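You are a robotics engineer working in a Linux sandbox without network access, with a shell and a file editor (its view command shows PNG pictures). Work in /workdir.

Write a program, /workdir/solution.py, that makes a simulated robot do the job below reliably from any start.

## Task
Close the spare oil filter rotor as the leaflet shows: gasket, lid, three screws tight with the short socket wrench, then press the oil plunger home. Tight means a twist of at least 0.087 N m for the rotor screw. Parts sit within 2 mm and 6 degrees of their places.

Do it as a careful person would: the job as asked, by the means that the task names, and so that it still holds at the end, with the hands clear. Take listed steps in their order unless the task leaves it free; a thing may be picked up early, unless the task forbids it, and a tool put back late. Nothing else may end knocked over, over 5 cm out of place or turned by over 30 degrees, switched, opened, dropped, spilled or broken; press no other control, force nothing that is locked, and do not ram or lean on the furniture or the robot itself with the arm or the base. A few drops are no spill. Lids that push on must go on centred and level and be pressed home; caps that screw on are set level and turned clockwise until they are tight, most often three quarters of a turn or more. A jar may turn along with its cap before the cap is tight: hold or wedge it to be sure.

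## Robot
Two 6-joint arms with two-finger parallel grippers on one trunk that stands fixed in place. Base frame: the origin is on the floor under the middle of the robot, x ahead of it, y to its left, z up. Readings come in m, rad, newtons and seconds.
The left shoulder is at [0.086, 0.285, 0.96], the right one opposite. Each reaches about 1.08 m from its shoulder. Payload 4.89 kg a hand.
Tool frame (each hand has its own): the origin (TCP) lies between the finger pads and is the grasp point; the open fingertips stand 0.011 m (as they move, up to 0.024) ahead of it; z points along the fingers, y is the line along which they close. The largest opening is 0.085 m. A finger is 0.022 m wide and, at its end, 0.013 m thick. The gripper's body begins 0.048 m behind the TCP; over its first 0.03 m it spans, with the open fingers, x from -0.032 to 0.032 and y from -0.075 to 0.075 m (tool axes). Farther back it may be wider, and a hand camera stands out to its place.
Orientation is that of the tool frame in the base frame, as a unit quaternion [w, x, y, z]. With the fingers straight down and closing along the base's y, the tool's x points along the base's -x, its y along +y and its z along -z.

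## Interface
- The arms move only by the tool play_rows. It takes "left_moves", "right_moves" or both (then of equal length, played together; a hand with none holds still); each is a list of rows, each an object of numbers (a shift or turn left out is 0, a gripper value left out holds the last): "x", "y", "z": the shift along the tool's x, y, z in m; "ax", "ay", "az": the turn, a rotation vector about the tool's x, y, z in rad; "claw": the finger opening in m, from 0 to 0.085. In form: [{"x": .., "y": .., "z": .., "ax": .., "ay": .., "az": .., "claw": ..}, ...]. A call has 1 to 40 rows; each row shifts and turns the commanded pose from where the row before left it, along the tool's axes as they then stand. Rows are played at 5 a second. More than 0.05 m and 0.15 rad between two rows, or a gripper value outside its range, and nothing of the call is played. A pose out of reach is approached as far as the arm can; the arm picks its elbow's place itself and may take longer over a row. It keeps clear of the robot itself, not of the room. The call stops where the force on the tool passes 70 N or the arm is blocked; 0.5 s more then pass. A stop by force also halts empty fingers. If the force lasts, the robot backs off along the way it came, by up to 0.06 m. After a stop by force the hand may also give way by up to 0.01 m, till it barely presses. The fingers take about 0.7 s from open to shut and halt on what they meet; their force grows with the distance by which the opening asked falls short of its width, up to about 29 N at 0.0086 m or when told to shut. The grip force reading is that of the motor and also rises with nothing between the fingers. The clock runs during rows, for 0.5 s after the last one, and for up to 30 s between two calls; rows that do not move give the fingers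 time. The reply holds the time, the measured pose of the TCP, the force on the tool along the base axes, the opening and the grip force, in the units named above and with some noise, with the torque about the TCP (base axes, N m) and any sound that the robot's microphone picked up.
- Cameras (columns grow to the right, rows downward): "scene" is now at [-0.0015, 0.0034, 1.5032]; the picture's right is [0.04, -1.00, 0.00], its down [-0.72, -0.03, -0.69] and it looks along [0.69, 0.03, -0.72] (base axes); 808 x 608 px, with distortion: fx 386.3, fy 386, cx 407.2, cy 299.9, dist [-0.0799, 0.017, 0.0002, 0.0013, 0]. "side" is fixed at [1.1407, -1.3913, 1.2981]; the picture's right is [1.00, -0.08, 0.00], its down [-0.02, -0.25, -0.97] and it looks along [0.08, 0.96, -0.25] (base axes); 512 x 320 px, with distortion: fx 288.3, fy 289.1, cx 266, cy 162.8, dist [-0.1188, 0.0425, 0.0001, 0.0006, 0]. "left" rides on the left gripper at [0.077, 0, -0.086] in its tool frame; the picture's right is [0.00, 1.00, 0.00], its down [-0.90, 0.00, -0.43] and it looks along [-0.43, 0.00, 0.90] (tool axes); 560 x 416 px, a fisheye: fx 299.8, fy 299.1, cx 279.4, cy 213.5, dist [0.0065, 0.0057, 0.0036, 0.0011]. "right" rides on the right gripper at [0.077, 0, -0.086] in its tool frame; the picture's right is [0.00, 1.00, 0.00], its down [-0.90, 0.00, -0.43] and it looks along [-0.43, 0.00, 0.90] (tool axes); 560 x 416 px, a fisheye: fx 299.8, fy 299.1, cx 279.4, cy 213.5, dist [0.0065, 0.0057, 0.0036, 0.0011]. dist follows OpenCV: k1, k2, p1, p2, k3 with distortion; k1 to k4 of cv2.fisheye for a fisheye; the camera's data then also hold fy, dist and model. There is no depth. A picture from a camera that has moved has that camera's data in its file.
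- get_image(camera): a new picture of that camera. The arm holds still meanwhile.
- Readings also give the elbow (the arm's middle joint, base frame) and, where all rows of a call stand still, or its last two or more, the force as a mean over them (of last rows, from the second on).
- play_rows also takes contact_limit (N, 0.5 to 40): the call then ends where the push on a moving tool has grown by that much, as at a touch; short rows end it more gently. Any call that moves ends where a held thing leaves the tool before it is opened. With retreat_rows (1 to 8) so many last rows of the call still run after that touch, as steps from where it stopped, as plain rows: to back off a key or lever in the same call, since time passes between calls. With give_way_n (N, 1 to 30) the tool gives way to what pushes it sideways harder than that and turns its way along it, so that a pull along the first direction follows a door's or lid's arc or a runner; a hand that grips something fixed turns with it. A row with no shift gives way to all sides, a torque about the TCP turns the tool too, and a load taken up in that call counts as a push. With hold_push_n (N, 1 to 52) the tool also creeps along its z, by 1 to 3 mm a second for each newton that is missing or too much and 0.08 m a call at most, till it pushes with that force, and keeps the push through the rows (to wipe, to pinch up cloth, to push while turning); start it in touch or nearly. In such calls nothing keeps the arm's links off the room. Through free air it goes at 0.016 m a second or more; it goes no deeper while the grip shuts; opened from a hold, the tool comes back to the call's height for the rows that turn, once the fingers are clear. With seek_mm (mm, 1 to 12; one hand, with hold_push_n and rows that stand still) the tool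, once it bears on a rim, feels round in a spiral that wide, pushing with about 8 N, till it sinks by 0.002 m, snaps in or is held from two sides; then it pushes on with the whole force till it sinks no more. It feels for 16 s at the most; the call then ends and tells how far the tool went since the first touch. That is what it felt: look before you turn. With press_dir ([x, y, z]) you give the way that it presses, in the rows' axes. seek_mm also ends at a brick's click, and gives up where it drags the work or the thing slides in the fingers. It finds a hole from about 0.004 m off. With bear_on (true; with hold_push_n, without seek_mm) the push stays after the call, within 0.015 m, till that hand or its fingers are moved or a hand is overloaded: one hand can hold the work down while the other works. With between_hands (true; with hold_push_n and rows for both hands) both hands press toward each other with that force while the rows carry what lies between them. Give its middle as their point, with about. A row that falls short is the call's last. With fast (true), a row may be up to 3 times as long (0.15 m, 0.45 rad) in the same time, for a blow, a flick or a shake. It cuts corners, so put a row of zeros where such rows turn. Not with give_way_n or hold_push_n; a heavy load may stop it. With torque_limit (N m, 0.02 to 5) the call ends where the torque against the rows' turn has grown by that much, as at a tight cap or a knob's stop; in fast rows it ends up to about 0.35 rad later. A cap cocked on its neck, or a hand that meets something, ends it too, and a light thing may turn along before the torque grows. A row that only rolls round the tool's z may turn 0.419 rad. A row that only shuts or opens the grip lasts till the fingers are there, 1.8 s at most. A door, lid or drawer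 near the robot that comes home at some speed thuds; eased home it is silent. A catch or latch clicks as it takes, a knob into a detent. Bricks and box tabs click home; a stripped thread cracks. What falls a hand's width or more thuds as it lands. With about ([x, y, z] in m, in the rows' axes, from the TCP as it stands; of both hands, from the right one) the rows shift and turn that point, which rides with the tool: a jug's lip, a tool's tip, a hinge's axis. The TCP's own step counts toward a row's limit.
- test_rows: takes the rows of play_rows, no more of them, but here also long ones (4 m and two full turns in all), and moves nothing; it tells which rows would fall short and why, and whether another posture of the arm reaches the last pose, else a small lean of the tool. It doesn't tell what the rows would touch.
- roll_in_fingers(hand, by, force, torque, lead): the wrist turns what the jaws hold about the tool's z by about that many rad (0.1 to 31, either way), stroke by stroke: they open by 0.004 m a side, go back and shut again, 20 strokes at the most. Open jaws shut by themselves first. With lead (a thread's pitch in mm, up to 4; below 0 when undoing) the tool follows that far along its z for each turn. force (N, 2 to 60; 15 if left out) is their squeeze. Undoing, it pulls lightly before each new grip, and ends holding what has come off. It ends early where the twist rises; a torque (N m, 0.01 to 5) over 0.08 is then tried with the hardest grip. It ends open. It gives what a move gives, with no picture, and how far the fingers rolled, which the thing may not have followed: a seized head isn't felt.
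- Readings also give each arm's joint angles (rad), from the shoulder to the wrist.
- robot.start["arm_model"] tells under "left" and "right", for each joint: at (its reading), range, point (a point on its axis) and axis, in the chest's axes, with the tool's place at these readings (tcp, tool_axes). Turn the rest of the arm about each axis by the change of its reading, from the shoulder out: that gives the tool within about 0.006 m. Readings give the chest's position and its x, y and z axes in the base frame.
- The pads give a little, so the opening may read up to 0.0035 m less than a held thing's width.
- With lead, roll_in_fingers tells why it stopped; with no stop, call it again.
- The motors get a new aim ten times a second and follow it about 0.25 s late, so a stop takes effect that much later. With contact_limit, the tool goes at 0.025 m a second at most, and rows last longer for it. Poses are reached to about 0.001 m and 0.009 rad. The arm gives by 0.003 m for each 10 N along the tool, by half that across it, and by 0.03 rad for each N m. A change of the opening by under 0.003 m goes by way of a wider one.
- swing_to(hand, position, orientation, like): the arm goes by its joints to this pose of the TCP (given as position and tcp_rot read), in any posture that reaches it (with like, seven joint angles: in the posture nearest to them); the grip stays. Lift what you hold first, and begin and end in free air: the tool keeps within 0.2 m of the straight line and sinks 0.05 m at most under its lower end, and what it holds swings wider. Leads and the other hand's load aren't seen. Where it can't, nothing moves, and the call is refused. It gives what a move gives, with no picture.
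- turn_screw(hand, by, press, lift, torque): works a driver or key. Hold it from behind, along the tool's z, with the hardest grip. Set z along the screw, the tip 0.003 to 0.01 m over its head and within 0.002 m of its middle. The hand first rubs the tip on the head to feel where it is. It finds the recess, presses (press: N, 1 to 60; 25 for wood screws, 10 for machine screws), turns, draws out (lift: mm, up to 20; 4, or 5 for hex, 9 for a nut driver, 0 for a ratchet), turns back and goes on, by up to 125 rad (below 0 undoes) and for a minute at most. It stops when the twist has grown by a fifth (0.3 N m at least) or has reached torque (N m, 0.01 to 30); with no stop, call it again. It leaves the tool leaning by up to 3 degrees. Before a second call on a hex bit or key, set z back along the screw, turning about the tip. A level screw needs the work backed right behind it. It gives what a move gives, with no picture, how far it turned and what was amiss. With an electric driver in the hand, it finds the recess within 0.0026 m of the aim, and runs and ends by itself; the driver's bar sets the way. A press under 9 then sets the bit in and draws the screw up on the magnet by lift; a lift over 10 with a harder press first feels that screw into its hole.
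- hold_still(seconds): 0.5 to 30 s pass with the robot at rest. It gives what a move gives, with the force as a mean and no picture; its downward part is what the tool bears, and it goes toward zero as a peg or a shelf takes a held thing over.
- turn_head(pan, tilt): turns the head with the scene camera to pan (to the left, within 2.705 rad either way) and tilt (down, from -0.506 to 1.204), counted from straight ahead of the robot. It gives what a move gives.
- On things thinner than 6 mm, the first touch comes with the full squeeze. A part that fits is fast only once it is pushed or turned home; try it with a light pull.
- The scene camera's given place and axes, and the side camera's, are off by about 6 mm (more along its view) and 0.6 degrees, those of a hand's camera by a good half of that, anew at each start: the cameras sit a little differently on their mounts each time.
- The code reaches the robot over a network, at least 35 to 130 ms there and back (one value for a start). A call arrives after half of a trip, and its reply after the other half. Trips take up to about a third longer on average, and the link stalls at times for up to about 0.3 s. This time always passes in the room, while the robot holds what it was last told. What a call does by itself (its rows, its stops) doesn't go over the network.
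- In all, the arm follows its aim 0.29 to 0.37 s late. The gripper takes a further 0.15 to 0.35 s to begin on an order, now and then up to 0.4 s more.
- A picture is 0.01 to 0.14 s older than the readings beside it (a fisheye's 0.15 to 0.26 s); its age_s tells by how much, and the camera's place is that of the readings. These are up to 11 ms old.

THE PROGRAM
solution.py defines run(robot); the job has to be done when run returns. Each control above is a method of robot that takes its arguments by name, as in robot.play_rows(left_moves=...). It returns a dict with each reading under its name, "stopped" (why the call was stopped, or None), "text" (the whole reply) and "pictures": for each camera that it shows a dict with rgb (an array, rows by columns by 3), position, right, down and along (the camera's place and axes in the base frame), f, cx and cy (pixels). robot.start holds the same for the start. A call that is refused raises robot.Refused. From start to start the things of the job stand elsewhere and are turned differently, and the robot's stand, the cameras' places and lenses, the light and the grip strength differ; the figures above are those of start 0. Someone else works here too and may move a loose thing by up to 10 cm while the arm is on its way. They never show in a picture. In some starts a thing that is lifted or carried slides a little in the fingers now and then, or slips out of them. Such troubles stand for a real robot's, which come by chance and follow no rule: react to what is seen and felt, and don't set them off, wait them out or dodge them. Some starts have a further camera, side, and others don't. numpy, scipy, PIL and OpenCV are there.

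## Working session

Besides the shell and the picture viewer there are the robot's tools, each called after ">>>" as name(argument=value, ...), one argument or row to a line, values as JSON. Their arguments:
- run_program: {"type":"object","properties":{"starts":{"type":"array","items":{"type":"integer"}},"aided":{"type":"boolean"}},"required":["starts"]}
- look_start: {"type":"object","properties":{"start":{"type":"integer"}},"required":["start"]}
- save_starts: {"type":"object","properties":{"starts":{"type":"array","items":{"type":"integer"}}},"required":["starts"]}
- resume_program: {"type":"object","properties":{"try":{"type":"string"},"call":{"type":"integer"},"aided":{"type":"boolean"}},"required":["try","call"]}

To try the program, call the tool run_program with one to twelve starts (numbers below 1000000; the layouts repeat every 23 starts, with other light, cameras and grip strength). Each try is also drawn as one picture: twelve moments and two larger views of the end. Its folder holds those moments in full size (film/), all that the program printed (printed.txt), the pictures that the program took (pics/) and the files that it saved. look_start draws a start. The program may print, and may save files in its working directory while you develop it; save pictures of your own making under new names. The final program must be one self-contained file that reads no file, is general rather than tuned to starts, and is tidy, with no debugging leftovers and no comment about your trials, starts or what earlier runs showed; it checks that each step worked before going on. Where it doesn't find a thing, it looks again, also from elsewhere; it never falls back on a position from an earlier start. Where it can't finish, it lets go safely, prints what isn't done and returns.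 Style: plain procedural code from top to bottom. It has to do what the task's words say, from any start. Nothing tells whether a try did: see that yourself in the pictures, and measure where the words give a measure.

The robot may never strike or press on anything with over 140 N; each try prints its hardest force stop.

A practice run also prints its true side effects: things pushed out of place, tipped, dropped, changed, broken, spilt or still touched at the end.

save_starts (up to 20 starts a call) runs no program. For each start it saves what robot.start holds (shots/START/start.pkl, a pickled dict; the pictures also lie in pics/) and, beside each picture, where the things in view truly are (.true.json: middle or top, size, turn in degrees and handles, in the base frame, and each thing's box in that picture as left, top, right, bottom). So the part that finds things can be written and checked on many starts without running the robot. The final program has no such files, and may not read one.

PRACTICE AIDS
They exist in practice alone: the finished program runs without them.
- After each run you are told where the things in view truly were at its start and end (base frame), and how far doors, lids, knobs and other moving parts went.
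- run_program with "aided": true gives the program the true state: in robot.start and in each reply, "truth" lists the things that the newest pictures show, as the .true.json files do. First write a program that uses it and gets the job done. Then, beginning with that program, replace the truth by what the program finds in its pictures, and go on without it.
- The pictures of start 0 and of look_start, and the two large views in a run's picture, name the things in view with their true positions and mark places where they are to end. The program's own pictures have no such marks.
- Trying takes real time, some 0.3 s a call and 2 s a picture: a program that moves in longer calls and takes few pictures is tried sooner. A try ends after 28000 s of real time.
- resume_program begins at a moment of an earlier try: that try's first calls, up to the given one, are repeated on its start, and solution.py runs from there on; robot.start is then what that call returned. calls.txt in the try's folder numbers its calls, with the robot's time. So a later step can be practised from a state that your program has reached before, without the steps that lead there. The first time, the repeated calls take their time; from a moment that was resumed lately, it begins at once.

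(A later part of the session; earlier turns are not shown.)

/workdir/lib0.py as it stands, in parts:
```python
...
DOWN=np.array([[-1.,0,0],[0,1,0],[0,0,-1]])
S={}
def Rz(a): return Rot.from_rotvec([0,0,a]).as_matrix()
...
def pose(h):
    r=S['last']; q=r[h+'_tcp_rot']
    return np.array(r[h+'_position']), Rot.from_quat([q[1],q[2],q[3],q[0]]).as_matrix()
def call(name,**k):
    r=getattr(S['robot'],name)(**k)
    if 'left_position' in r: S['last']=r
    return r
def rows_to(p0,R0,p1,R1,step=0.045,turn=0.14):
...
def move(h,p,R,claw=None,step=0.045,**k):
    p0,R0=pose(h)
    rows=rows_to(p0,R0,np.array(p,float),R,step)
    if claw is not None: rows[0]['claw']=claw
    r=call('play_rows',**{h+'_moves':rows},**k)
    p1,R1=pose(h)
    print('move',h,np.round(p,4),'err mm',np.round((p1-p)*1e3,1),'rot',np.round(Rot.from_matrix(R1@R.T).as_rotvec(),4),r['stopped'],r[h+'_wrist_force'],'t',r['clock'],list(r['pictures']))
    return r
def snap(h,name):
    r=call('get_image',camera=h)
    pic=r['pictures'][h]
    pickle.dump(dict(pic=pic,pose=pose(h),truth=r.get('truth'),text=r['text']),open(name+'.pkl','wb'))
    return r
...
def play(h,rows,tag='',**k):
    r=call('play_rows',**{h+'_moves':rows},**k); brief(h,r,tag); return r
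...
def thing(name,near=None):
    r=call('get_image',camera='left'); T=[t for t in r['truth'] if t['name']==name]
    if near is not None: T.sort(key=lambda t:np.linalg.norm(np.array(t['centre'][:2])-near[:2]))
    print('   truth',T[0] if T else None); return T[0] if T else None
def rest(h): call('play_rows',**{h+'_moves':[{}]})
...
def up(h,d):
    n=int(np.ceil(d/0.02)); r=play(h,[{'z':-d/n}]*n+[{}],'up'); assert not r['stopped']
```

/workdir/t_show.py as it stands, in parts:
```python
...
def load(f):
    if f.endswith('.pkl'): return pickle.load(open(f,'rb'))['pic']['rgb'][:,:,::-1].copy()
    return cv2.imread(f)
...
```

View /workdir/v/b.png

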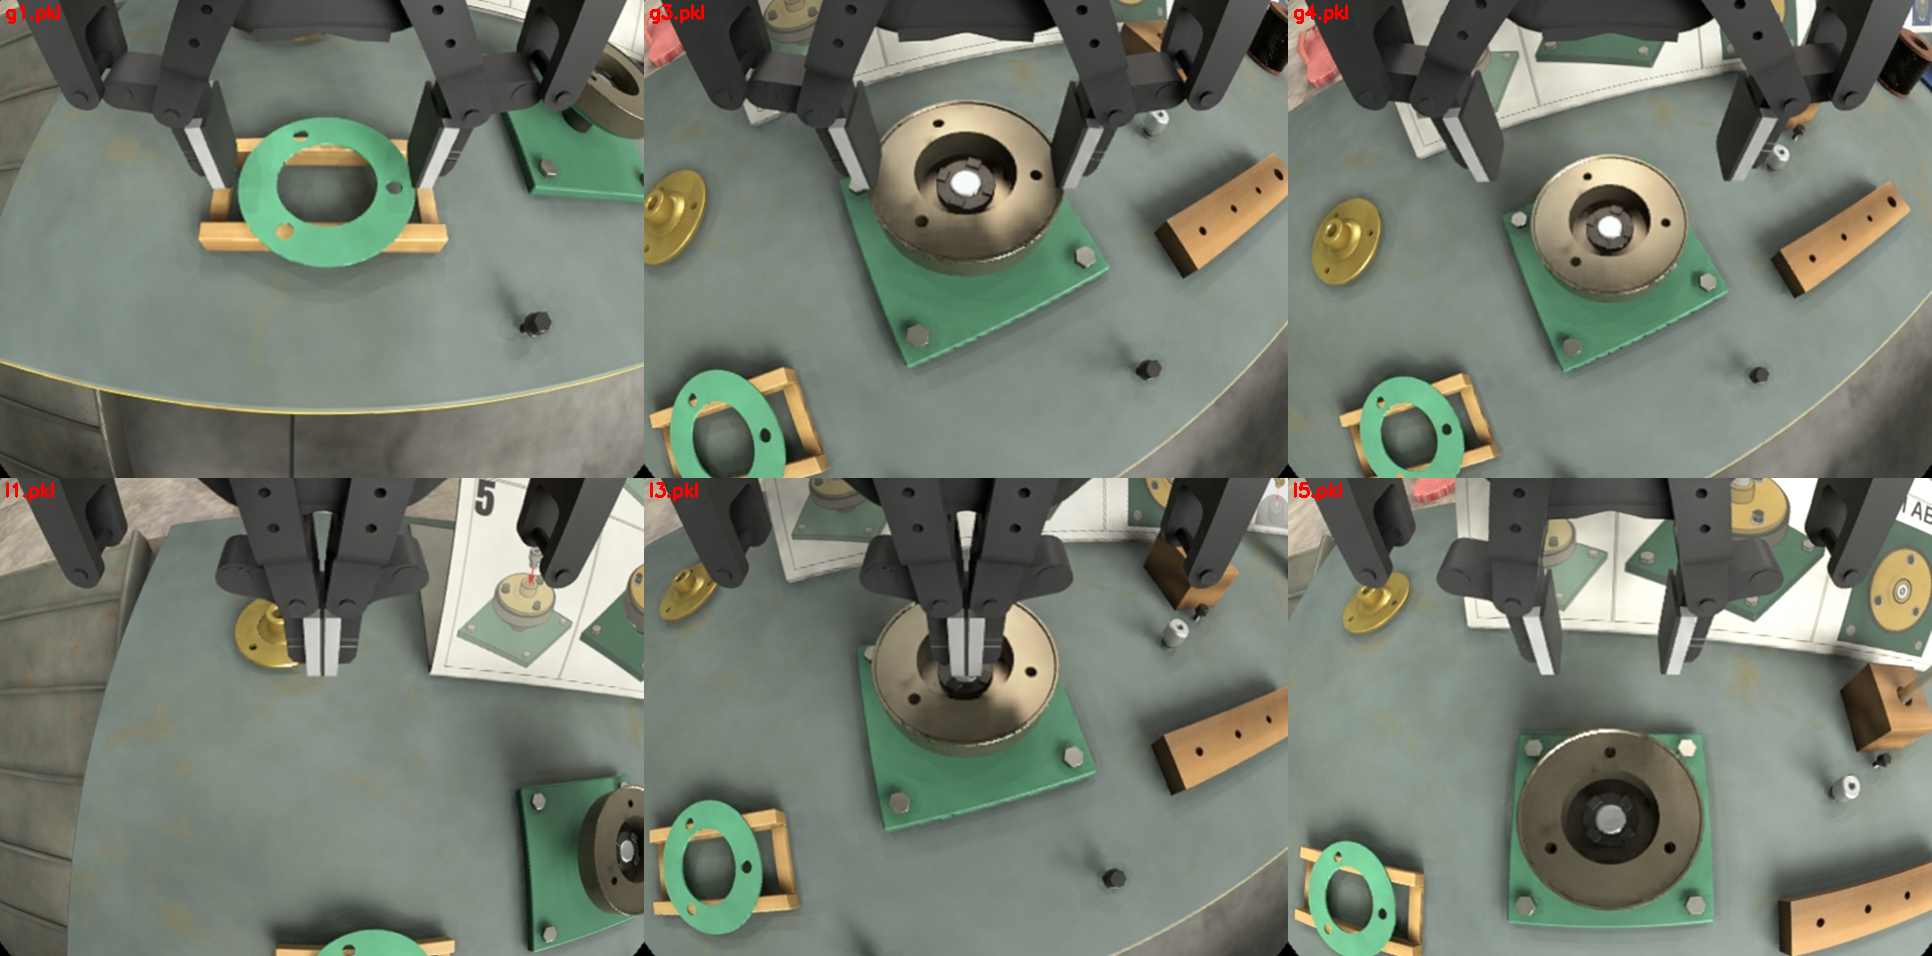

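```bash
cd /workdir; cat lib0.py > solution.py; cat >> solution.py <<'E'
def run(robot):
    S['robot']=robot; S['last']=robot.start
    h='left'
    move('right',[0.55,-0.35,1.05],DOWN)
    rng=np.random.default_rng(0)
    p=np.array([0.72,0.10,0.90]); R=DOWN
    r=call('swing_to',hand=h,position=list(p),orientation=[0,0,1,0]); print(r['text'])
    log=[]
    def go(p1,R1,tag,**k):
        nonlocal p,R
        r=call('play_rows',left_moves=rows_to(p,R,p1,R1),**k); p,R=p1,R1
        log.append((tag,p.copy(),R.copy(),pose(h),r['left_joint angles'],r['clock']))
    for i in range(25): go(np.array([0.72,0.10,0.90])+rng.uniform(-.03,.03,3),Rz(rng.uniform(-.3,.3))@DOWN,'big')
    p0=np.array([0.72,0.10,0.90])
    for i in range(10):
        go(p0+rng.uniform(-.01,.01,3),DOWN,'away'); go(p0,DOWN,'back')
    for i in range(15): go(p0-[0,0,0.002*i],DOWN,'down')
    for i in range(15): go(p0-[0,0,0.002*(14-i)],DOWN,'up')
    for i in range(8): go(p0,DOWN,'still')
    for i in range(8):
        p=p0+rng.uniform(-.002,.002,3); R=DOWN
        r=call('swing_to',hand=h,position=list(p),orientation=[0,0,1,0]); log.append(('swing',p.copy(),R.copy(),pose(h),r['left_joint angles'],r['clock']))
    pickle.dump((log,robot.start['arm_model']),open('log.pkl','wb'))
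E
cat > kin.py <<'E'
import numpy as np
from scipy.spatial.transform import Rotation as Rot
def fk(m,q,chest=np.array([0,0,0.96])):
    R=np.eye(3); t=np.zeros(3); ax=[]; pt=[]
    for a,p,q0,qi in zip(m['axis'],m['point'],m['at'],q):
        a=np.array(a); p=np.array(p); n=np.linalg.norm(a); a=a/n if n else a
        ax.append(R@a); pt.append(R@p+t+chest)
        Q=Rot.from_rotvec(a*(qi-q0)).as_matrix(); t=t+R@(p-Q@p); R=R@Q
    return R@m['tcp']+t+chest, R@np.array(m['tool_axes']).T, np.array(ax), np.array(pt)
def ik(m,p,Rg,q):
    q=np.array(q,float)
    for i in range(30):
        x,R,ax,pt=fk(m,q); e=np.r_[p-x,Rot.from_matrix(Rg@R.T).as_rotvec()]
        J=np.c_[np.cross(ax,x-pt),ax].T
        q+=np.linalg.lstsq(J,e,rcond=None)[0]
        if np.abs(e).max()<1e-7: break
    return q
E
```

```text
(no output)
```

>>> run_program(
  starts=[0],
)

```text
start 0: the program ran to its end; ended at 97 s after 93 calls; force stops 0; side effects: none; picture: runs/007_start0/film.png
truly, at the start (base frame, m): rotor gasket middle [0.675, 0.23, 0.753], turned -65.0 degrees; rotor lid middle [0.83, 0.254, 0.752], turned -74.0 degrees; rotor screw middle [0.613, 0.144, 0.748], turned -158.0 degrees; rotor screw middle [0.764, -0.12, 0.748], turned 34.0 degrees; rotor screw middle [0.627, 0.026, 0.748], turned 7.0 degrees; oil plunger middle [0.747, -0.076, 0.751], turned -95.0 degrees; short socket wrench middle [0.8, -0.13, 0.807], turned 0.0 degrees
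truly, at the end (base frame, m): rotor gasket middle [0.675, 0.23, 0.753], turned -65.0 degrees; rotor lid middle [0.83, 0.254, 0.752], turned -74.0 degrees; rotor screw middle [0.613, 0.144, 0.748], turned -158.0 degrees; rotor screw middle [0.764, -0.12, 0.748], turned 34.0 degrees; rotor screw middle [0.627, 0.026, 0.748], turned 7.0 degrees; oil plunger middle [0.747, -0.076, 0.751], turned -95.0 degrees; short socket wrench middle [0.8, -0.13, 0.807], turned 0.0 degrees; oil filter leaflet middle [0.957, -0.039, 0.873], turned -94.0 degrees; wing nut middle [0.735, -0.52, 0.851], turned -90.0 degrees; air cleaner cover middle [0.735, -0.52, 0.814], turned -90.0 degrees; clogged air filter middle [0.79, -0.355, 0.775], turned -90.0 degrees
move right [ 0.55 -0.35  1.05] err mm [-1.9 -1.2 -0.5] rot [ 0.004 -0.002  0.   ] None [0.4, 0.3, -0.4] t 2.1 []
clock: 3.6
left_position: [0.7197, 0.099, 0.8993]
left_tcp_rot: [-0.001, 0.002, 1.0, 0.003]
left_wrist_force: [1.3, -1.6, -0.5]
left_wrist_torque: [0.04, -0.02, 0.01]
left_gripper_width: 0.0851
left_grasp_force: 0.0
left_joint angles: [0.271, 0.663, 0.0, 1.311, 1.969, 1.574, 0.267]
left_elbow: [0.3105, 0.3426, 1.2952]
right_position: [0.548, -0.3515, 1.0494]
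right_tcp_rot: [0.001, 0.001, 1.0, 0.001]
right_wrist_force: [0.4, 0.8, 0.4]
right_wrist_torque: [0.0, 0.02, 0.02]
right_gripper_width: 0.0852
right_grasp_force: 0.1
right_joint angles: [-0.136, -0.016, 0.0, 1.827, 1.812, 1.569, -0.133]
right_elbow: [0.0547, -0.4101, 1.3833]
chest position: [-0.0001, -0.0002, 0.96]
chest axes: [[1.0, -0.0004, 0.0], [0.0004, 1.0, 0.0001], [0.0, -0.0001, 1.0]]
head pan, tilt: [0.04, 0.805]
```

```bash
cd /workdir; d=$(ls -d runs/* | tail -1); cat > t_q.py <<E
import pickle; from kin import *
np.set_printoptions(linewidth=200,precision=1,suppress=True,sign=' ',floatmode='fixed')
log,am=pickle.load(open('$d/log.pkl','rb')); m=am['left']; u=np.radians(.1); I=[0,1,3,4,5,6]; qp=None
for tag,p,R,(pm,Rm),q,t in log:
    qc=ik(m,p,R,q); 
    print(tag.ljust(5),t,'frac mm',(p*1e3+.5)%1-.5,'e',(pm-p)*1e3,'rot',Rot.from_matrix(Rm@R.T).as_rotvec()*1e3,'fk',(fk(m,np.round(np.array(q)/u)*u)[0]-pm)*1e3,'dq',((np.round(np.array(q)/u)*u-qc)/u)[I], 'dir',''.join('+' if v>0 else '-' for v in (qc-qp)[I]) if qp is not None else ''); qp=qc
E
python3 t_q.py
```

```text
big   4.9 frac mm [ 0.2  0.2  0.5] e [-0.3  0.3 -1.0] rot [ 2.6  3.7 -3.0] fk [ 0.1  0.4  0.3] dq [-0.2  0.7 -0.6 -2.0  0.9 -0.9] dir 
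big   6.5 frac mm [-0.2 -0.2  0.4] e [ 0.0 -0.3 -1.0] rot [ 0.0  0.0  0.4] fk [ 0.1  0.0  0.7] dq [ 0.2  0.4 -0.3  0.1 -0.1 -0.7] dir ----++
big   8.0 frac mm [-0.4  0.1 -0.0] e [-0.0  0.4 -0.6] rot [-0.3 -2.0 -4.7] fk [ 0.0  0.5  0.4] dq [-0.7 -0.8  1.9  2.1 -0.1 -2.7] dir +-+---
big   9.2 frac mm [ 0.4  0.0 -0.2] e [-0.3 -0.2 -1.0] rot [ 2.4  3.8 -1.7] fk [ 0.5  0.2  0.9] dq [ 0.3  0.9 -1.7 -1.8  0.9  0.8] dir ++--++
big   10.3 frac mm [-0.2  0.5 -0.0] e [-0.9  0.6  0.6] rot [-2.0  2.0 -1.6] fk [-0.3 -0.6 -0.3] dq [-0.2 -1.2  1.4 -0.8 -1.1 -1.5] dir --++++
big   11.5 frac mm [-0.3  0.5  0.2] e [ 0.9  1.0 -0.9] rot [-1.8 -4.1  1.7] fk [ 0.0  0.3  0.2] dq [-1.3 -0.3  2.1  3.9 -0.1  0.2] dir +-++++
big   12.6 frac mm [-0.1  0.0 -0.2] e [-1.3  0.9 -1.7] rot [-2.0 -0.3  0.4] fk [-0.3 -0.0 -0.1] dq [-0.3 -1.6  5.6  3.9 -0.1 -1.6] dir -+--++
big   14.0 frac mm [ 0.1  0.0  0.3] e [-0.4  0.4 -0.6] rot [-2.0  0.1 -3.4] fk [-0.1 -0.3 -0.2] dq [-0.3 -0.4  1.9  1.5 -1.1 -2.1] dir -+++--
big   14.9 frac mm [ 0.1  0.3 -0.5] e [-2.1 -0.2 -0.7] rot [-2.1 -1.9 -2.2] fk [-0.2 -0.0  0.1] dq [ 0.3 -2.7  5.7  4.0 -1.1 -0.4] dir +-++--
big   15.9 frac mm [ 0.2  0.4  0.0] e [-0.1 -1.1 -1.3] rot [-2.0  0.1 -2.7] fk [-0.3  0.1 -0.7] dq [ 0.5  1.4  0.5  1.0 -1.1 -0.6] dir -+--++
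big   16.8 frac mm [ 0.3  0.3 -0.3] e [-1.4 -0.9 -1.7] rot [ 0.1  2.0  1.2] fk [ 0.5  0.7  0.6] dq [ 0.3 -0.4  2.4  2.0 -0.1  2.1] dir ++-+++
big   18.0 frac mm [ 0.5  0.4 -0.4] e [-0.8  0.4  0.1] rot [-2.0 -0.1  2.1] fk [ 0.3  0.0  0.1] dq [-0.6 -1.4  2.4  2.0 -1.1  0.1] dir --++++
big   19.1 frac mm [ 0.0 -0.0  0.2] e [ 0.6  0.6 -1.3] rot [-2.2 -1.8  2.2] fk [ 0.4 -0.1  0.5] dq [-1.0  0.4  1.3  3.7 -1.1 -0.3] dir +-+---
big   20.3 frac mm [-0.4 -0.5  0.2] e [-0.4 -0.5 -0.5] rot [ 0.2  2.0  1.5] fk [-0.1 -0.7 -0.0] dq [ 0.6  0.8 -1.0 -1.2 -1.1  0.9] dir ++----
big   21.6 frac mm [ 0.0 -0.2 -0.2] e [-0.6  0.2 -1.1] rot [-4.0  0.5  3.9] fk [-0.2 -0.5 -0.1] dq [-0.3 -0.3  2.5  2.3 -2.1  0.7] dir --++--
big   22.9 frac mm [ 0.3 -0.1  0.4] e [ 0.6  0.2 -0.3] rot [-0.0  2.0 -0.2] fk [-0.1  0.3 -0.9] dq [-0.5  1.9 -1.9 -2.0 -0.1 -0.1] dir ++--++
big   24.1 frac mm [-0.1  0.3 -0.0] e [ 0.5 -1.2 -0.3] rot [-2.0 -0.3 -2.4] fk [-0.2  0.7 -0.4] dq [ 0.0  0.9 -0.5  0.4 -1.1 -0.9] dir --++++
big   25.9 frac mm [-0.1  0.3 -0.3] e [-0.7 -1.4  1.0] rot [-2.2  1.7 -1.6] fk [ 0.2  0.2  0.2] dq [ 0.7 -0.6 -0.8 -1.4 -1.1 -0.1] dir ++--++
big   28.2 frac mm [ 0.4  0.3 -0.0] e [ 0.1  0.0  0.3] rot [-2.0  2.0  0.9] fk [-0.2  0.3 -0.1] dq [-1.0 -0.1 -0.3 -1.4 -2.1 -0.2] dir --++--
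big   29.1 frac mm [ 0.2 -0.3 -0.1] e [-0.6 -0.1 -0.3] rot [-4.0  2.0 -2.0] fk [ 0.1 -0.6  0.3] dq [-0.1 -0.5  0.9  0.3 -2.1 -1.3] dir ----++
big   30.3 frac mm [ 0.5 -0.2 -0.2] e [ 0.2 -0.6 -0.9] rot [-0.3  4.0 -3.2] fk [ 0.5  0.5  0.9] dq [-0.4  1.3 -2.5 -2.3 -1.1 -1.6] dir ++-+++
big   31.2 frac mm [-0.1  0.1 -0.3] e [-0.3 -0.5 -2.0] rot [-4.2  1.5  1.6] fk [ 0.1  0.4  0.1] dq [-0.6  0.6  2.0  2.6 -2.1  0.9] dir --++++
big   32.2 frac mm [-0.1 -0.3 -0.4] e [-1.2  0.7 -1.7] rot [-2.3  1.7 -3.8] fk [ 0.2 -0.6  0.3] dq [-0.6 -0.7  3.5  2.7 -2.1 -2.4] dir +-+-++
big   33.2 frac mm [-0.1 -0.2 -0.1] e [-0.6  0.5 -1.0] rot [-4.2  1.4  2.7] fk [-0.1  0.4  0.0] dq [-1.3 -0.6  2.2  0.6 -2.1  0.5] dir --++--
big   34.1 frac mm [-0.1  0.4  0.4] e [-0.5 -0.2 -0.8] rot [-2.4  3.8  4.9] fk [-0.1 -0.0  0.5] dq [-0.4 -0.3  0.7 -0.6 -2.1  0.8] dir -+-+--
away  35.3 frac mm [-0.4 -0.4  0.0] e [-0.2  0.5 -1.0] rot [-2.0  6.0  0.0] fk [ 0.0 -0.0 -0.3] dq [-0.7  1.5 -1.3 -2.8 -1.1 -0.6] dir ++----
back  36.2 frac mm [ 0.0  0.0  0.0] e [ 0.0  0.0 -0.1] rot [-4.0  4.0  2.0] fk [-0.3 -0.2 -0.7] dq [-0.5  0.8 -0.8 -1.9 -2.1 -0.4] dir -+++--
away  37.2 frac mm [ 0.5  0.3 -0.2] e [-0.7  0.5  0.5] rot [-2.0  4.0  2.0] fk [ 0.3  0.4 -0.2] dq [-1.3 -0.4 -0.3 -2.7 -2.1 -0.2] dir ++--++
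back  38.1 frac mm [ 0.0  0.0  0.0] e [-0.4  0.1 -0.2] rot [-4.0  4.0  2.0] fk [ 0.6 -0.4  0.8] dq [-0.5 -0.2 -0.8 -0.9 -2.1 -0.4] dir --++--
away  39.1 frac mm [-0.1 -0.4 -0.2] e [ 0.6 -0.9  0.4] rot [-4.0  4.0  2.0] fk [-0.2  0.0 -0.7] dq [-0.1  1.8 -3.1 -3.3 -2.1 -0.0] dir --++--
back  40.0 frac mm [ 0.0  0.0  0.0] e [-0.3  0.8 -0.5] rot [-2.0  4.0  2.0] fk [ 0.4  0.2  0.3] dq [-1.5 -0.2  0.2 -0.9 -2.1 -0.4] dir ++--++
away  41.0 frac mm [-0.4  0.3 -0.4] e [-0.0  0.3 -0.2] rot [-2.0  4.0  2.0] fk [-0.3 -0.1 -0.3] dq [-0.8  0.5 -0.5 -2.1 -2.1 -0.7] dir -+-+--
back  41.9 frac mm [ 0.0  0.0  0.0] e [ 0.3  0.4 -0.5] rot [-2.0  4.0  2.0] fk [ 0.3  0.4 -0.1] dq [-1.5  0.8 -0.8 -0.9 -2.1 -0.4] dir +-+-++
away  42.9 frac mm [ 0.4  0.3  0.2] e [ 0.4  0.5 -0.1] rot [-2.0  4.0  2.0] fk [ 0.1 -0.3  0.1] dq [-0.9  0.8 -1.7 -1.9 -2.1 -0.8] dir ++--++
back  43.8 frac mm [ 0.0  0.0  0.0] e [-0.1  0.2 -0.6] rot [-4.0  4.0  2.0] fk [-0.5 -0.3 -0.8] dq [-0.5  0.8  0.2 -0.9 -2.1 -0.4] dir --++--
away  44.8 frac mm [ 0.3 -0.4  0.3] e [-0.7 -0.2  0.3] rot [-4.0  4.0  0.0] fk [ 0.3  0.4  0.1] dq [-0.8 -0.5  0.0 -1.5 -2.1  0.2] dir -+++--
back  45.7 frac mm [ 0.0  0.0  0.0] e [-1.0  0.5 -0.4] rot [-2.0  4.0  2.0] fk [-0.0 -0.5  0.7] dq [-0.5 -1.2  1.2 -0.9 -2.1 -0.4] dir +---++
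away  46.7 frac mm [-0.2  0.3 -0.1] e [-0.6  0.1 -1.1] rot [-2.0  4.0  2.0] fk [ 0.3 -0.1 -0.4] dq [-0.6  1.1 -0.2 -1.1 -2.1  0.4] dir ++--++
back  47.6 frac mm [ 0.0  0.0  0.0] e [-0.4 -0.3 -1.5] rot [-4.0  4.0  2.0] fk [ 0.2  0.1  0.3] dq [-0.5  0.8  0.2  0.1 -2.1  0.6] dir --++--
away  48.6 frac mm [-0.4  0.3  0.2] e [-0.2 -0.5 -0.3] rot [-4.0  4.0  0.0] fk [ 0.2  0.4  0.2] dq [-0.6  0.4 -0.7 -1.4 -2.1  0.5] dir --++--
back  49.5 frac mm [ 0.0  0.0  0.0] e [-0.3  0.0 -1.0] rot [-2.0  4.0  2.0] fk [-0.3 -0.1 -0.4] dq [-0.5  0.8  0.2 -0.9 -2.1  0.6] dir ++--++
away  50.5 frac mm [ 0.2 -0.2 -0.2] e [ 0.3 -0.3 -0.8] rot [-2.0  4.0  2.0] fk [-0.2 -0.0  0.6] dq [-0.5  0.7 -1.2 -1.5 -2.1  0.6] dir +---++
back  51.5 frac mm [ 0.0  0.0  0.0] e [-0.4 -1.0 -0.5] rot [-2.0  4.0  2.0] fk [-0.5 -0.3 -0.3] dq [ 0.5  0.8 -0.8 -1.9 -2.1  0.6] dir -+++--
away  52.4 frac mm [-0.5  0.5 -0.2] e [ 0.7 -0.9 -0.2] rot [-2.0  4.0  2.0] fk [ 0.2  0.3  0.2] dq [-0.4  1.6 -3.1 -2.5 -2.1  0.7] dir ++++++
back  53.4 frac mm [ 0.0  0.0  0.0] e [-0.1 -1.4 -1.4] rot [-4.0  4.0  2.0] fk [-0.5 -0.0 -0.5] dq [ 0.5  1.8 -0.8 -0.9 -2.1  0.6] dir ------
down  54.3 frac mm [ 0.0  0.0  0.0] e [-0.1 -1.3 -1.4] rot [-2.0  4.0  2.0] fk [-0.5 -0.1 -0.5] dq [ 0.5  1.8 -0.8 -0.9 -2.1  0.6] dir ------
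down  55.3 frac mm [ 0.0  0.0  0.0] e [-0.2 -1.1 -0.6] rot [-2.0  4.0  2.0] fk [-0.1 -0.4 -0.4] dq [ 0.5  1.8 -2.1 -2.3 -2.1  0.6] dir ++++++
down  56.2 frac mm [ 0.0  0.0  0.0] e [-0.2 -1.1 -0.6] rot [-2.0  4.0  2.0] fk [-0.3 -0.3 -0.7] dq [ 0.5  1.6 -1.3 -1.7 -2.1  0.6] dir ++++--
down  57.2 frac mm [ 0.0  0.0  0.0] e [-0.1 -1.1  0.4] rot [-2.0  4.0  2.0] fk [ 0.0 -0.5  0.5] dq [ 0.5  0.5 -2.6 -3.1 -2.1  0.6] dir ++++++
down  58.1 frac mm [ 0.0  0.0  0.0] e [ 0.0 -0.2  0.2] rot [-2.0  4.0  2.0] fk [-0.4  0.0 -0.5] dq [-0.5  0.4 -0.8 -2.4 -2.1 -0.4] dir -+++--
down  59.1 frac mm [ 0.0  0.0  0.0] e [-0.1 -0.2 -0.4] rot [-2.0  4.0  2.0] fk [ 0.1 -0.1  0.6] dq [-0.5  0.3 -1.1 -1.8 -2.1 -0.4] dir -+++--
down  60.0 frac mm [ 0.0  0.0  0.0] e [-0.1  0.0 -0.4] rot [-2.0  4.0  2.0] fk [ 0.5 -0.4  1.1] dq [-0.5  0.1 -1.3 -1.2 -2.1 -0.4] dir ++++++
down  61.0 frac mm [ 0.0  0.0  0.0] e [ 0.1 -0.3 -0.5] rot [-2.0  4.0  2.0] fk [-0.5  0.1 -0.6] dq [-0.5  1.0 -0.5 -1.5 -2.1 -0.4] dir ++++++
down  61.9 frac mm [ 0.0  0.0  0.0] e [ 0.1 -0.2 -0.5] rot [-2.0  4.0  2.0] fk [-0.5  0.0 -0.3] dq [-0.5  0.8 -0.6 -1.9 -2.1 -0.4] dir -++++-
down  62.9 frac mm [ 0.0  0.0  0.0] e [-0.2  0.8 -0.7] rot [-2.0  4.0  2.0] fk [ 0.1  0.3 -0.4] dq [-1.5  0.6  0.2 -1.2 -2.1 -0.4] dir -+++--
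down  63.8 frac mm [ 0.0  0.0  0.0] e [-0.1 -0.1 -0.6] rot [-2.0  4.0  2.0] fk [ 0.1 -0.2  0.6] dq [-0.5  0.4 -1.0 -1.6 -2.1  0.6] dir ++++++
down  64.8 frac mm [ 0.0  0.0  0.0] e [ 0.0 -0.2 -0.8] rot [-2.0  4.0  2.0] fk [-0.1 -0.0 -0.2] dq [-0.5  1.2 -1.1 -1.9 -2.1  0.6] dir ++++++
down  65.7 frac mm [ 0.0  0.0  0.0] e [-0.1 -0.2 -0.8] rot [-2.0  4.0  2.0] fk [ 0.3 -0.1  0.3] dq [-0.5  1.0 -1.2 -1.2 -2.1  0.6] dir ++++--
down  66.7 frac mm [ 0.0  0.0  0.0] e [ 0.0  0.9  0.5] rot [-2.0  4.0  2.0] fk [ 0.2  0.1 -0.3] dq [-1.5 -0.2 -0.3 -1.5 -2.1 -0.4] dir -+++-+
down  67.6 frac mm [ 0.0  0.0  0.0] e [ 0.0  0.7  0.3] rot [-2.0  4.0  2.0] fk [ 0.2  0.3  0.3] dq [-1.5 -0.4 -0.4 -1.9 -2.1 -0.4] dir -+++--
up    68.6 frac mm [ 0.0  0.0  0.0] e [ 0.0  0.7  0.4] rot [-2.0  4.0  2.0] fk [ 0.2  0.3  0.2] dq [-1.5 -0.4 -0.4 -1.9 -2.1 -0.4] dir ------
up    69.5 frac mm [ 0.0  0.0  0.0] e [-0.1  0.8  0.4] rot [-2.0  4.0  2.0] fk [ 0.3  0.2 -0.2] dq [-1.5 -0.2 -0.3 -1.5 -2.1 -0.4] dir +---++
up    70.5 frac mm [ 0.0  0.0  0.0] e [-0.1  0.7 -0.8] rot [-2.0  4.0  2.0] fk [-0.3  0.4 -0.0] dq [-1.5  0.0  0.8 -1.2 -2.1 -0.4] dir ------
up    71.5 frac mm [ 0.0  0.0  0.0] e [-0.3 -0.1  0.2] rot [-2.0  4.0  2.0] fk [ 0.3 -0.2  0.1] dq [-0.5  0.2 -1.1 -1.9 -2.1  0.6] dir ----+-
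up    72.4 frac mm [ 0.0  0.0  0.0] e [-0.2 -0.3 -0.2] rot [-2.0  4.0  2.0] fk [ 0.2  0.0  0.2] dq [-0.5  0.4 -1.0 -1.6 -2.1  0.6] dir ------
up    73.3 frac mm [ 0.0  0.0  0.0] e [ 0.0  0.7 -0.1] rot [-2.0  4.0  2.0] fk [ 0.0  0.3  0.2] dq [-1.5 -0.4  0.2 -1.2 -2.1 -0.4] dir ------
up    74.3 frac mm [ 0.0  0.0  0.0] e [ 0.8 -0.1 -0.4] rot [-2.0  4.0  2.0] fk [-0.3 -0.3 -0.2] dq [-0.5  1.8 -2.6 -2.9 -2.1 -0.4] dir ------
up    75.2 frac mm [ 0.0  0.0  0.0] e [ 0.8  0.0  0.0] rot [-2.0  4.0  2.0] fk [-0.2 -0.4  0.3] dq [-0.5  1.0 -2.5 -2.5 -2.1 -0.4] dir ------
up    76.2 frac mm [ 0.0  0.0  0.0] e [-0.1  0.2  0.0] rot [-2.0  4.0  2.0] fk [-0.6 -0.3 -0.3] dq [-0.5  0.1 -0.3 -2.2 -2.1 -0.4] dir +---++
up    77.2 frac mm [ 0.0  0.0  0.0] e [ 0.0  0.1 -0.4] rot [-2.0  4.0  2.0] fk [-0.0 -0.4  0.6] dq [-0.5  0.3 -1.1 -1.8 -2.1 -0.4] dir ------
up    78.1 frac mm [ 0.0  0.0  0.0] e [ 0.2  0.2 -0.8] rot [-2.0  4.0  2.0] fk [-0.4 -0.4 -0.5] dq [-0.5  1.4 -0.8 -1.4 -2.1 -0.4] dir +---++
up    79.1 frac mm [ 0.0  0.0  0.0] e [ 0.1  0.3 -0.5] rot [-2.0  4.0  2.0] fk [-0.6 -0.5 -0.0] dq [-0.5  0.5 -0.6 -2.1 -2.1 -0.4] dir +-----
up    80.0 frac mm [ 0.0  0.0  0.0] e [ 0.1  0.0 -0.4] rot [-2.0  4.0  2.0] fk [ 0.1 -0.3  0.4] dq [-0.5  0.6 -1.3 -1.7 -2.1 -0.4] dir +----+
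up    81.0 frac mm [ 0.0  0.0  0.0] e [ 0.1  0.1 -0.4] rot [-2.0  4.0  2.0] fk [ 0.0 -0.4  0.1] dq [-0.5  0.8 -1.1 -1.3 -2.1 -0.4] dir -----+
up    81.9 frac mm [ 0.0  0.0  0.0] e [ 0.0  0.2 -0.3] rot [-2.0  4.0  2.0] fk [-0.3 -0.4 -0.5] dq [-0.5  0.8 -0.8 -1.9 -2.1 -0.4] dir ------
still 82.9 frac mm [ 0.0  0.0  0.0] e [ 0.0  0.1 -0.4] rot [-2.0  4.0  2.0] fk [-0.3 -0.3 -0.4] dq [-0.5  0.8 -0.8 -1.9 -2.1 -0.4] dir ------
still 83.8 frac mm [ 0.0  0.0  0.0] e [ 0.0  0.2 -0.4] rot [-2.0  4.0  2.0] fk [-0.3 -0.4 -0.4] dq [-0.5  0.8 -0.8 -1.9 -2.1 -0.4] dir ------
still 84.8 frac mm [ 0.0  0.0  0.0] e [ 0.0  0.2 -0.4] rot [-2.0  4.0  2.0] fk [-0.3 -0.4 -0.4] dq [-0.5  0.8 -0.8 -1.9 -2.1 -0.4] dir ------
still 85.7 frac mm [ 0.0  0.0  0.0] e [ 0.0  0.1 -0.4] rot [-2.0  4.0  2.0] fk [-0.3 -0.3 -0.4] dq [-0.5  0.8 -0.8 -1.9 -2.1 -0.4] dir ------
still 86.7 frac mm [ 0.0  0.0  0.0] e [ 0.0  0.2 -0.4] rot [-2.0  4.0  2.0] fk [-0.3 -0.4 -0.4] dq [-0.5  0.8 -0.8 -1.9 -2.1 -0.4] dir ------
still 87.6 frac mm [ 0.0  0.0  0.0] e [ 0.0  0.2 -0.4] rot [-2.0  4.0  2.0] fk [-0.3 -0.4 -0.4] dq [-0.5  0.8 -0.8 -1.9 -2.1 -0.4] dir ------
still 88.6 frac mm [ 0.0  0.0  0.0] e [ 0.0  0.1 -0.4] rot [-2.0  4.0  2.0] fk [-0.3 -0.3 -0.4] dq [-0.5  0.8 -0.8 -1.9 -2.1 -0.4] dir ------
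still 89.5 frac mm [ 0.0  0.0  0.0] e [ 0.0  0.2 -0.4] rot [-2.0  4.0  2.0] fk [-0.3 -0.4 -0.4] dq [-0.5  0.8 -0.8 -1.9 -2.1 -0.4] dir ------
swing 90.5 frac mm [ 0.3  0.2  0.2] e [-0.2 -0.0  0.1] rot [-2.0  4.0  2.0] fk [-0.5 -0.4 -0.4] dq [-0.2  0.2 -0.5 -2.2 -2.1 -0.2] dir ------
swing 91.4 frac mm [ 0.2  0.2 -0.3] e [-0.2  0.2  0.1] rot [-2.0  4.0  0.0] fk [ 0.3  0.2  0.2] dq [-1.1 -0.1 -0.7 -1.8 -2.1 -0.0] dir ++++++
swing 92.4 frac mm [ 0.3 -0.5 -0.2] e [-0.2 -0.1 -0.2] rot [-2.0  4.0  2.0] fk [-0.1  0.3 -0.5] dq [-0.8  0.6 -0.5 -1.9 -2.1  0.2] dir ------
swing 93.4 frac mm [ 0.5  0.2  0.4] e [ 0.5  0.1  0.2] rot [-2.0  4.0  2.0] fk [-0.6 -0.4 -0.3] dq [-0.4  0.8 -1.8 -3.0 -2.1 -0.4] dir +-++++
swing 94.3 frac mm [ 0.4 -0.4 -0.4] e [-0.2 -0.1  0.1] rot [-2.0  4.0  2.0] fk [-0.4 -0.3 -0.1] dq [-0.3  0.2 -0.8 -2.6 -2.1 -0.2] dir ++--++
swing 95.3 frac mm [-0.4  0.2  0.3] e [-0.2  0.4  0.3] rot [-2.0  4.0  2.0] fk [-0.7 -0.4 -0.3] dq [-0.5 -0.4  0.2 -2.2 -2.1 -0.5] dir +---++
swing 96.2 frac mm [-0.3  0.3  0.0] e [ 0.5  0.2  0.5] rot [-2.0  4.0  2.0] fk [-0.5 -0.4 -0.5] dq [-0.5  0.9 -2.0 -3.1 -2.1 -0.5] dir --++--
swing 97.2 frac mm [ 0.5  0.3 -0.4] e [-0.2  0.1 -0.1] rot [-2.0  4.0  0.0] fk [ 0.2  0.2  0.6] dq [-0.9 -0.1 -0.8 -2.0 -2.1  0.2] dir ++--++
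```

```bash
cd /workdir; cat >> lib0.py <<'E'
def trim(h,p,R,tol=0.00055,n=8,ztol=0.001):
    for i in range(n):
        p0,R0=pose(h); e=p-p0
        if np.abs(e[:2]).max()<tol and abs(e[2])<ztol: break
        e=np.where(np.abs(e)>[tol,tol,ztol],0.7*e,0)
        r=call('play_rows',**{h+'_moves':rows_to(p0,R0,p0+e,R)}); assert not r['stopped']
    print('   trim',i,np.round((pose(h)[0]-p)*1e3,1))
def fine(h,p,R,**k):
    p=np.array(p); r=move(h,p,R); assert not r['stopped']; trim(h,p,R,**k)
def approach(h,name,z,R,claw,near=None):
    for i in range(4):
        t=thing(name,near); near=t['centre']; move(h,t['centre'][:2]+[z+0.06],R,claw=claw); move(h,t['centre'][:2]+[z+0.018],R)
        t2=thing(name,near)
        if np.linalg.norm(np.array(t2['centre'])-near)<0.002:
            fine(h,t['centre'][:2]+[z],R); t2=thing(name,near)
            if np.linalg.norm(np.array(t2['centre'])-near)<0.002: return t2
        up(h,0.05)
E
cat lib0.py > solution.py; cat >> solution.py <<'E'
def run(robot):
    S['robot']=robot; S['last']=robot.start
    h='left'
    move('right',[0.55,-0.35,1.05],DOWN)
    c=np.array([0.735,0.070,0.792])
    approach(h,'rotor gasket',0.764,DOWN,0.085)
    play(h,[{'claw':0.069}],'grip'); snap(h,'g0')
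    up(h,0.08); snap(h,'g1'); thing('rotor gasket')
    R=Rz(np.radians(-25))@DOWN
    move(h,c+[0,0,0.03],R); fine(h,c+[0,0,0.0185],R); rest(h); snap(h,'g2'); thing('rotor gasket')
    play(h,[{'claw':0.085}],'open'); 
    up(h,0.04); snap(h,'g4'); thing('rotor gasket')
    approach(h,'rotor lid',0.7525+0.024,DOWN,0.04)
    r=play(h,[{'claw':0.0}],'grip'); snap(h,'l0'); assert r['left_gripper_width']>0.01
    up(h,0.08); snap(h,'l1'); t=thing('rotor lid')
    R=Rz(np.radians(-90-t['yaw']))@pose(h)[1]
    move(h,c+[0,0,0.06],R); fine(h,c+[0,0,0.041],R); rest(h); snap(h,'l2'); thing('rotor lid')
    play(h,[{'z':0.002}]*10,'down',contact_limit=4); snap(h,'l3'); thing('rotor lid')
    play(h,[{'claw':0.04}],'open'); 
    up(h,0.04); snap(h,'l4'); thing('rotor lid');thing('rotor gasket')
    move(h,c+[0.06,0,0.05],DOWN); rest(h); snap(h,'l5')
    move(h,[0.65,0.12,0.85],DOWN)
    t=thing('rotor screw',[0.613,0.144])
    R=Rz(np.radians((t['yaw']+30)%60-30))@DOWN
    approach(h,'rotor screw',0.7502+0.024,R,0.025,[0.613,0.144]); snap(h,'s0')
    r=play(h,[{'claw':0.0}],'grip'); snap(h,'s1'); assert r['left_gripper_width']>0.004
    up(h,0.07); snap(h,'s2'); thing('rotor screw',[0.613,0.144])
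    hole=c+[-0.014,0.02425,0]
    R=Rz(np.radians(30))@DOWN
    move(h,hole+[0,0,0.055],R); fine(h,hole+[0,0,0.041],R); snap(h,'s3'); thing('rotor screw',hole)
    play(h,[{'z':0.001}]*14,'down',contact_limit=3); snap(h,'s4'); thing('rotor screw',hole); thing('rotor lid')
E
```

```text
(no output)
```

>>> run_program(
  starts=[0],
  aided=true,
)

```text
start 0: the program ran to its end; ended at 57 s after 77 calls; force stops 0; side effects: of screw1 is still touched; picture: runs/008_start0/film.png
truly, at the start (base frame, m): rotor gasket middle [0.675, 0.23, 0.753], turned -65.0 degrees; rotor lid middle [0.83, 0.254, 0.752], turned -74.0 degrees; rotor screw middle [0.613, 0.144, 0.748], turned -158.0 degrees; rotor screw middle [0.764, -0.12, 0.748], turned 34.0 degrees; rotor screw middle [0.627, 0.026, 0.748], turned 7.0 degrees; oil plunger middle [0.747, -0.076, 0.751], turned -95.0 degrees; short socket wrench middle [0.8, -0.13, 0.807], turned 0.0 degrees
truly, at the end (base frame, m): rotor gasket middle [0.735, 0.07, 0.793], turned -89.0 degrees; rotor lid middle [0.735, 0.07, 0.8], turned -90.0 degrees; rotor screw middle [0.721, 0.094, 0.8], turned -151.0 degrees; rotor screw middle [0.764, -0.12, 0.748], turned 34.0 degrees; rotor screw middle [0.627, 0.026, 0.748], turned 7.0 degrees; oil plunger middle [0.747, -0.076, 0.751], turned -95.0 degrees; short socket wrench middle [0.8, -0.13, 0.807], turned 0.0 degrees; oil filter leaflet middle [0.957, -0.039, 0.873], turned -94.0 degrees; wing nut middle [0.735, -0.52, 0.851], turned -90.0 degrees; air cleaner cover middle [0.735, -0.52, 0.814], turned -90.0 degrees; clogged air filter middle [0.79, -0.355, 0.775], turned -90.0 degrees
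 t 38.3 []
move left [0.65 0.12 0.85] err mm [-2.5 -1.1 -1.8] rot [ 0.    -0.008  0.006] None [-0.7, 0.6, 0.7] t 41.0 []
   truth {'name': 'rotor screw', 'centre': [0.613, 0.144, 0.748], 'size': [0.01, 0.01, 0.016], 'yaw': -158.0, 'tilt': 0, 'foot_top_z': [0.74, 0.756]}
   truth {'name': 'rotor screw', 'centre': [0.613, 0.144, 0.748], 'size': [0.01, 0.01, 0.016], 'yaw': -158.0, 'tilt': 0, 'foot_top_z': [0.74, 0.756]}
move left [0.613  0.144  0.8342] err mm [ 2.6 -0.5  0.9] rot [-0.002  -0.0004  0.0026] None [-0.6, 0.0, -0.6] t 42.6 []
move left [0.613  0.144  0.7922] err mm [ 0.2 -1.5  0.6] rot [-0.0011  0.0059 -0.0076] None [-0.7, -0.3, -0.5] t 43.6 []
   truth {'name': 'rotor screw', 'centre': [0.613, 0.144, 0.748], 'size': [0.01, 0.01, 0.016], 'yaw': -158.0, 'tilt': 0, 'foot_top_z': [0.74, 0.756]}
move left [0.613  0.144  0.7742] err mm [-1.   1.6 -0.5] rot [ 0.0004 -0.002   0.0026] None [0.4, 0.0, -0.1] t 44.6 []
   trim 1 [ 0.3  0.5 -0.4]
   truth {'name': 'rotor screw', 'centre': [0.613, 0.144, 0.748], 'size': [0.01, 0.01, 0.016], 'yaw': -158.0, 'tilt': 0, 'foot_top_z': [0.74, 0.756]}
grip t 47.4 [0.6132, 0.1445, 0.7737] [0.001, -0.192, 0.981, 0.0] F [0.3, 1.0, 1.0] T [-0.02, -0.01, -0.08] w 0.0081 29.1 []
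up t 49.2 [0.6131, 0.1434, 0.8429] [0.001, -0.192, 0.981, 0.0] F [-0.6, -1.0, -0.1] T [0.0, 0.02, 0.01] w 0.0081 28.3 []
   truth {'name': 'rotor screw', 'centre': [0.613, 0.143, 0.817], 'size': [0.01, 0.01, 0.016], 'yaw': -158.0, 'tilt': 0, 'foot_top_z': [0.809, 0.825]}
move left [0.721  0.0942 0.847 ] err mm [ 1.3  0.8 -1.7] rot [0.0014 0.0024 0.0003] None [-0.6, -0.7, 0.5] t 50.9 []
move left [0.721  0.0942 0.833 ] err mm [-1.6 -0.3  1. ] rot [-0.0005  0.0019  0.0003] None [-0.6, 0.9, 0.1] t 51.8 []
   trim 2 [-0.1 -0.1  0.2]
   truth {'name': 'rotor screw', 'centre': [0.721, 0.094, 0.807], 'size': [0.01, 0.01, 0.016], 'yaw': -150.0, 'tilt': 1, 'foot_top_z': [0.799, 0.815]}
down t 56.6 [0.721, 0.0944, 0.8258] [0.004, -0.259, 0.966, -0.001] F [0.8, 0.5, 0.5] T [0.04, 0.0, -0.03] w 0.0081 28.3 ["stopped in row 10 (left hand): the force on the tool changed by as much as was asked; the commanded pose now lies on the row's line, as far along as the tool got"]
   truth {'name': 'rotor screw', 'centre': [0.721, 0.094, 0.8], 'size': [0.01, 0.01, 0.016], 'yaw': -151.0, 'tilt': 0, 'foot_top_z': [0.792, 0.808]}
   truth {'name': 'rotor lid', 'centre': [0.735, 0.07, 0.8], 'size': [0.074, 0.073, 0.024], 'yaw': -90.0, 'tilt': 0, 'foot_top_z': [0.788, 0.812]}
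```

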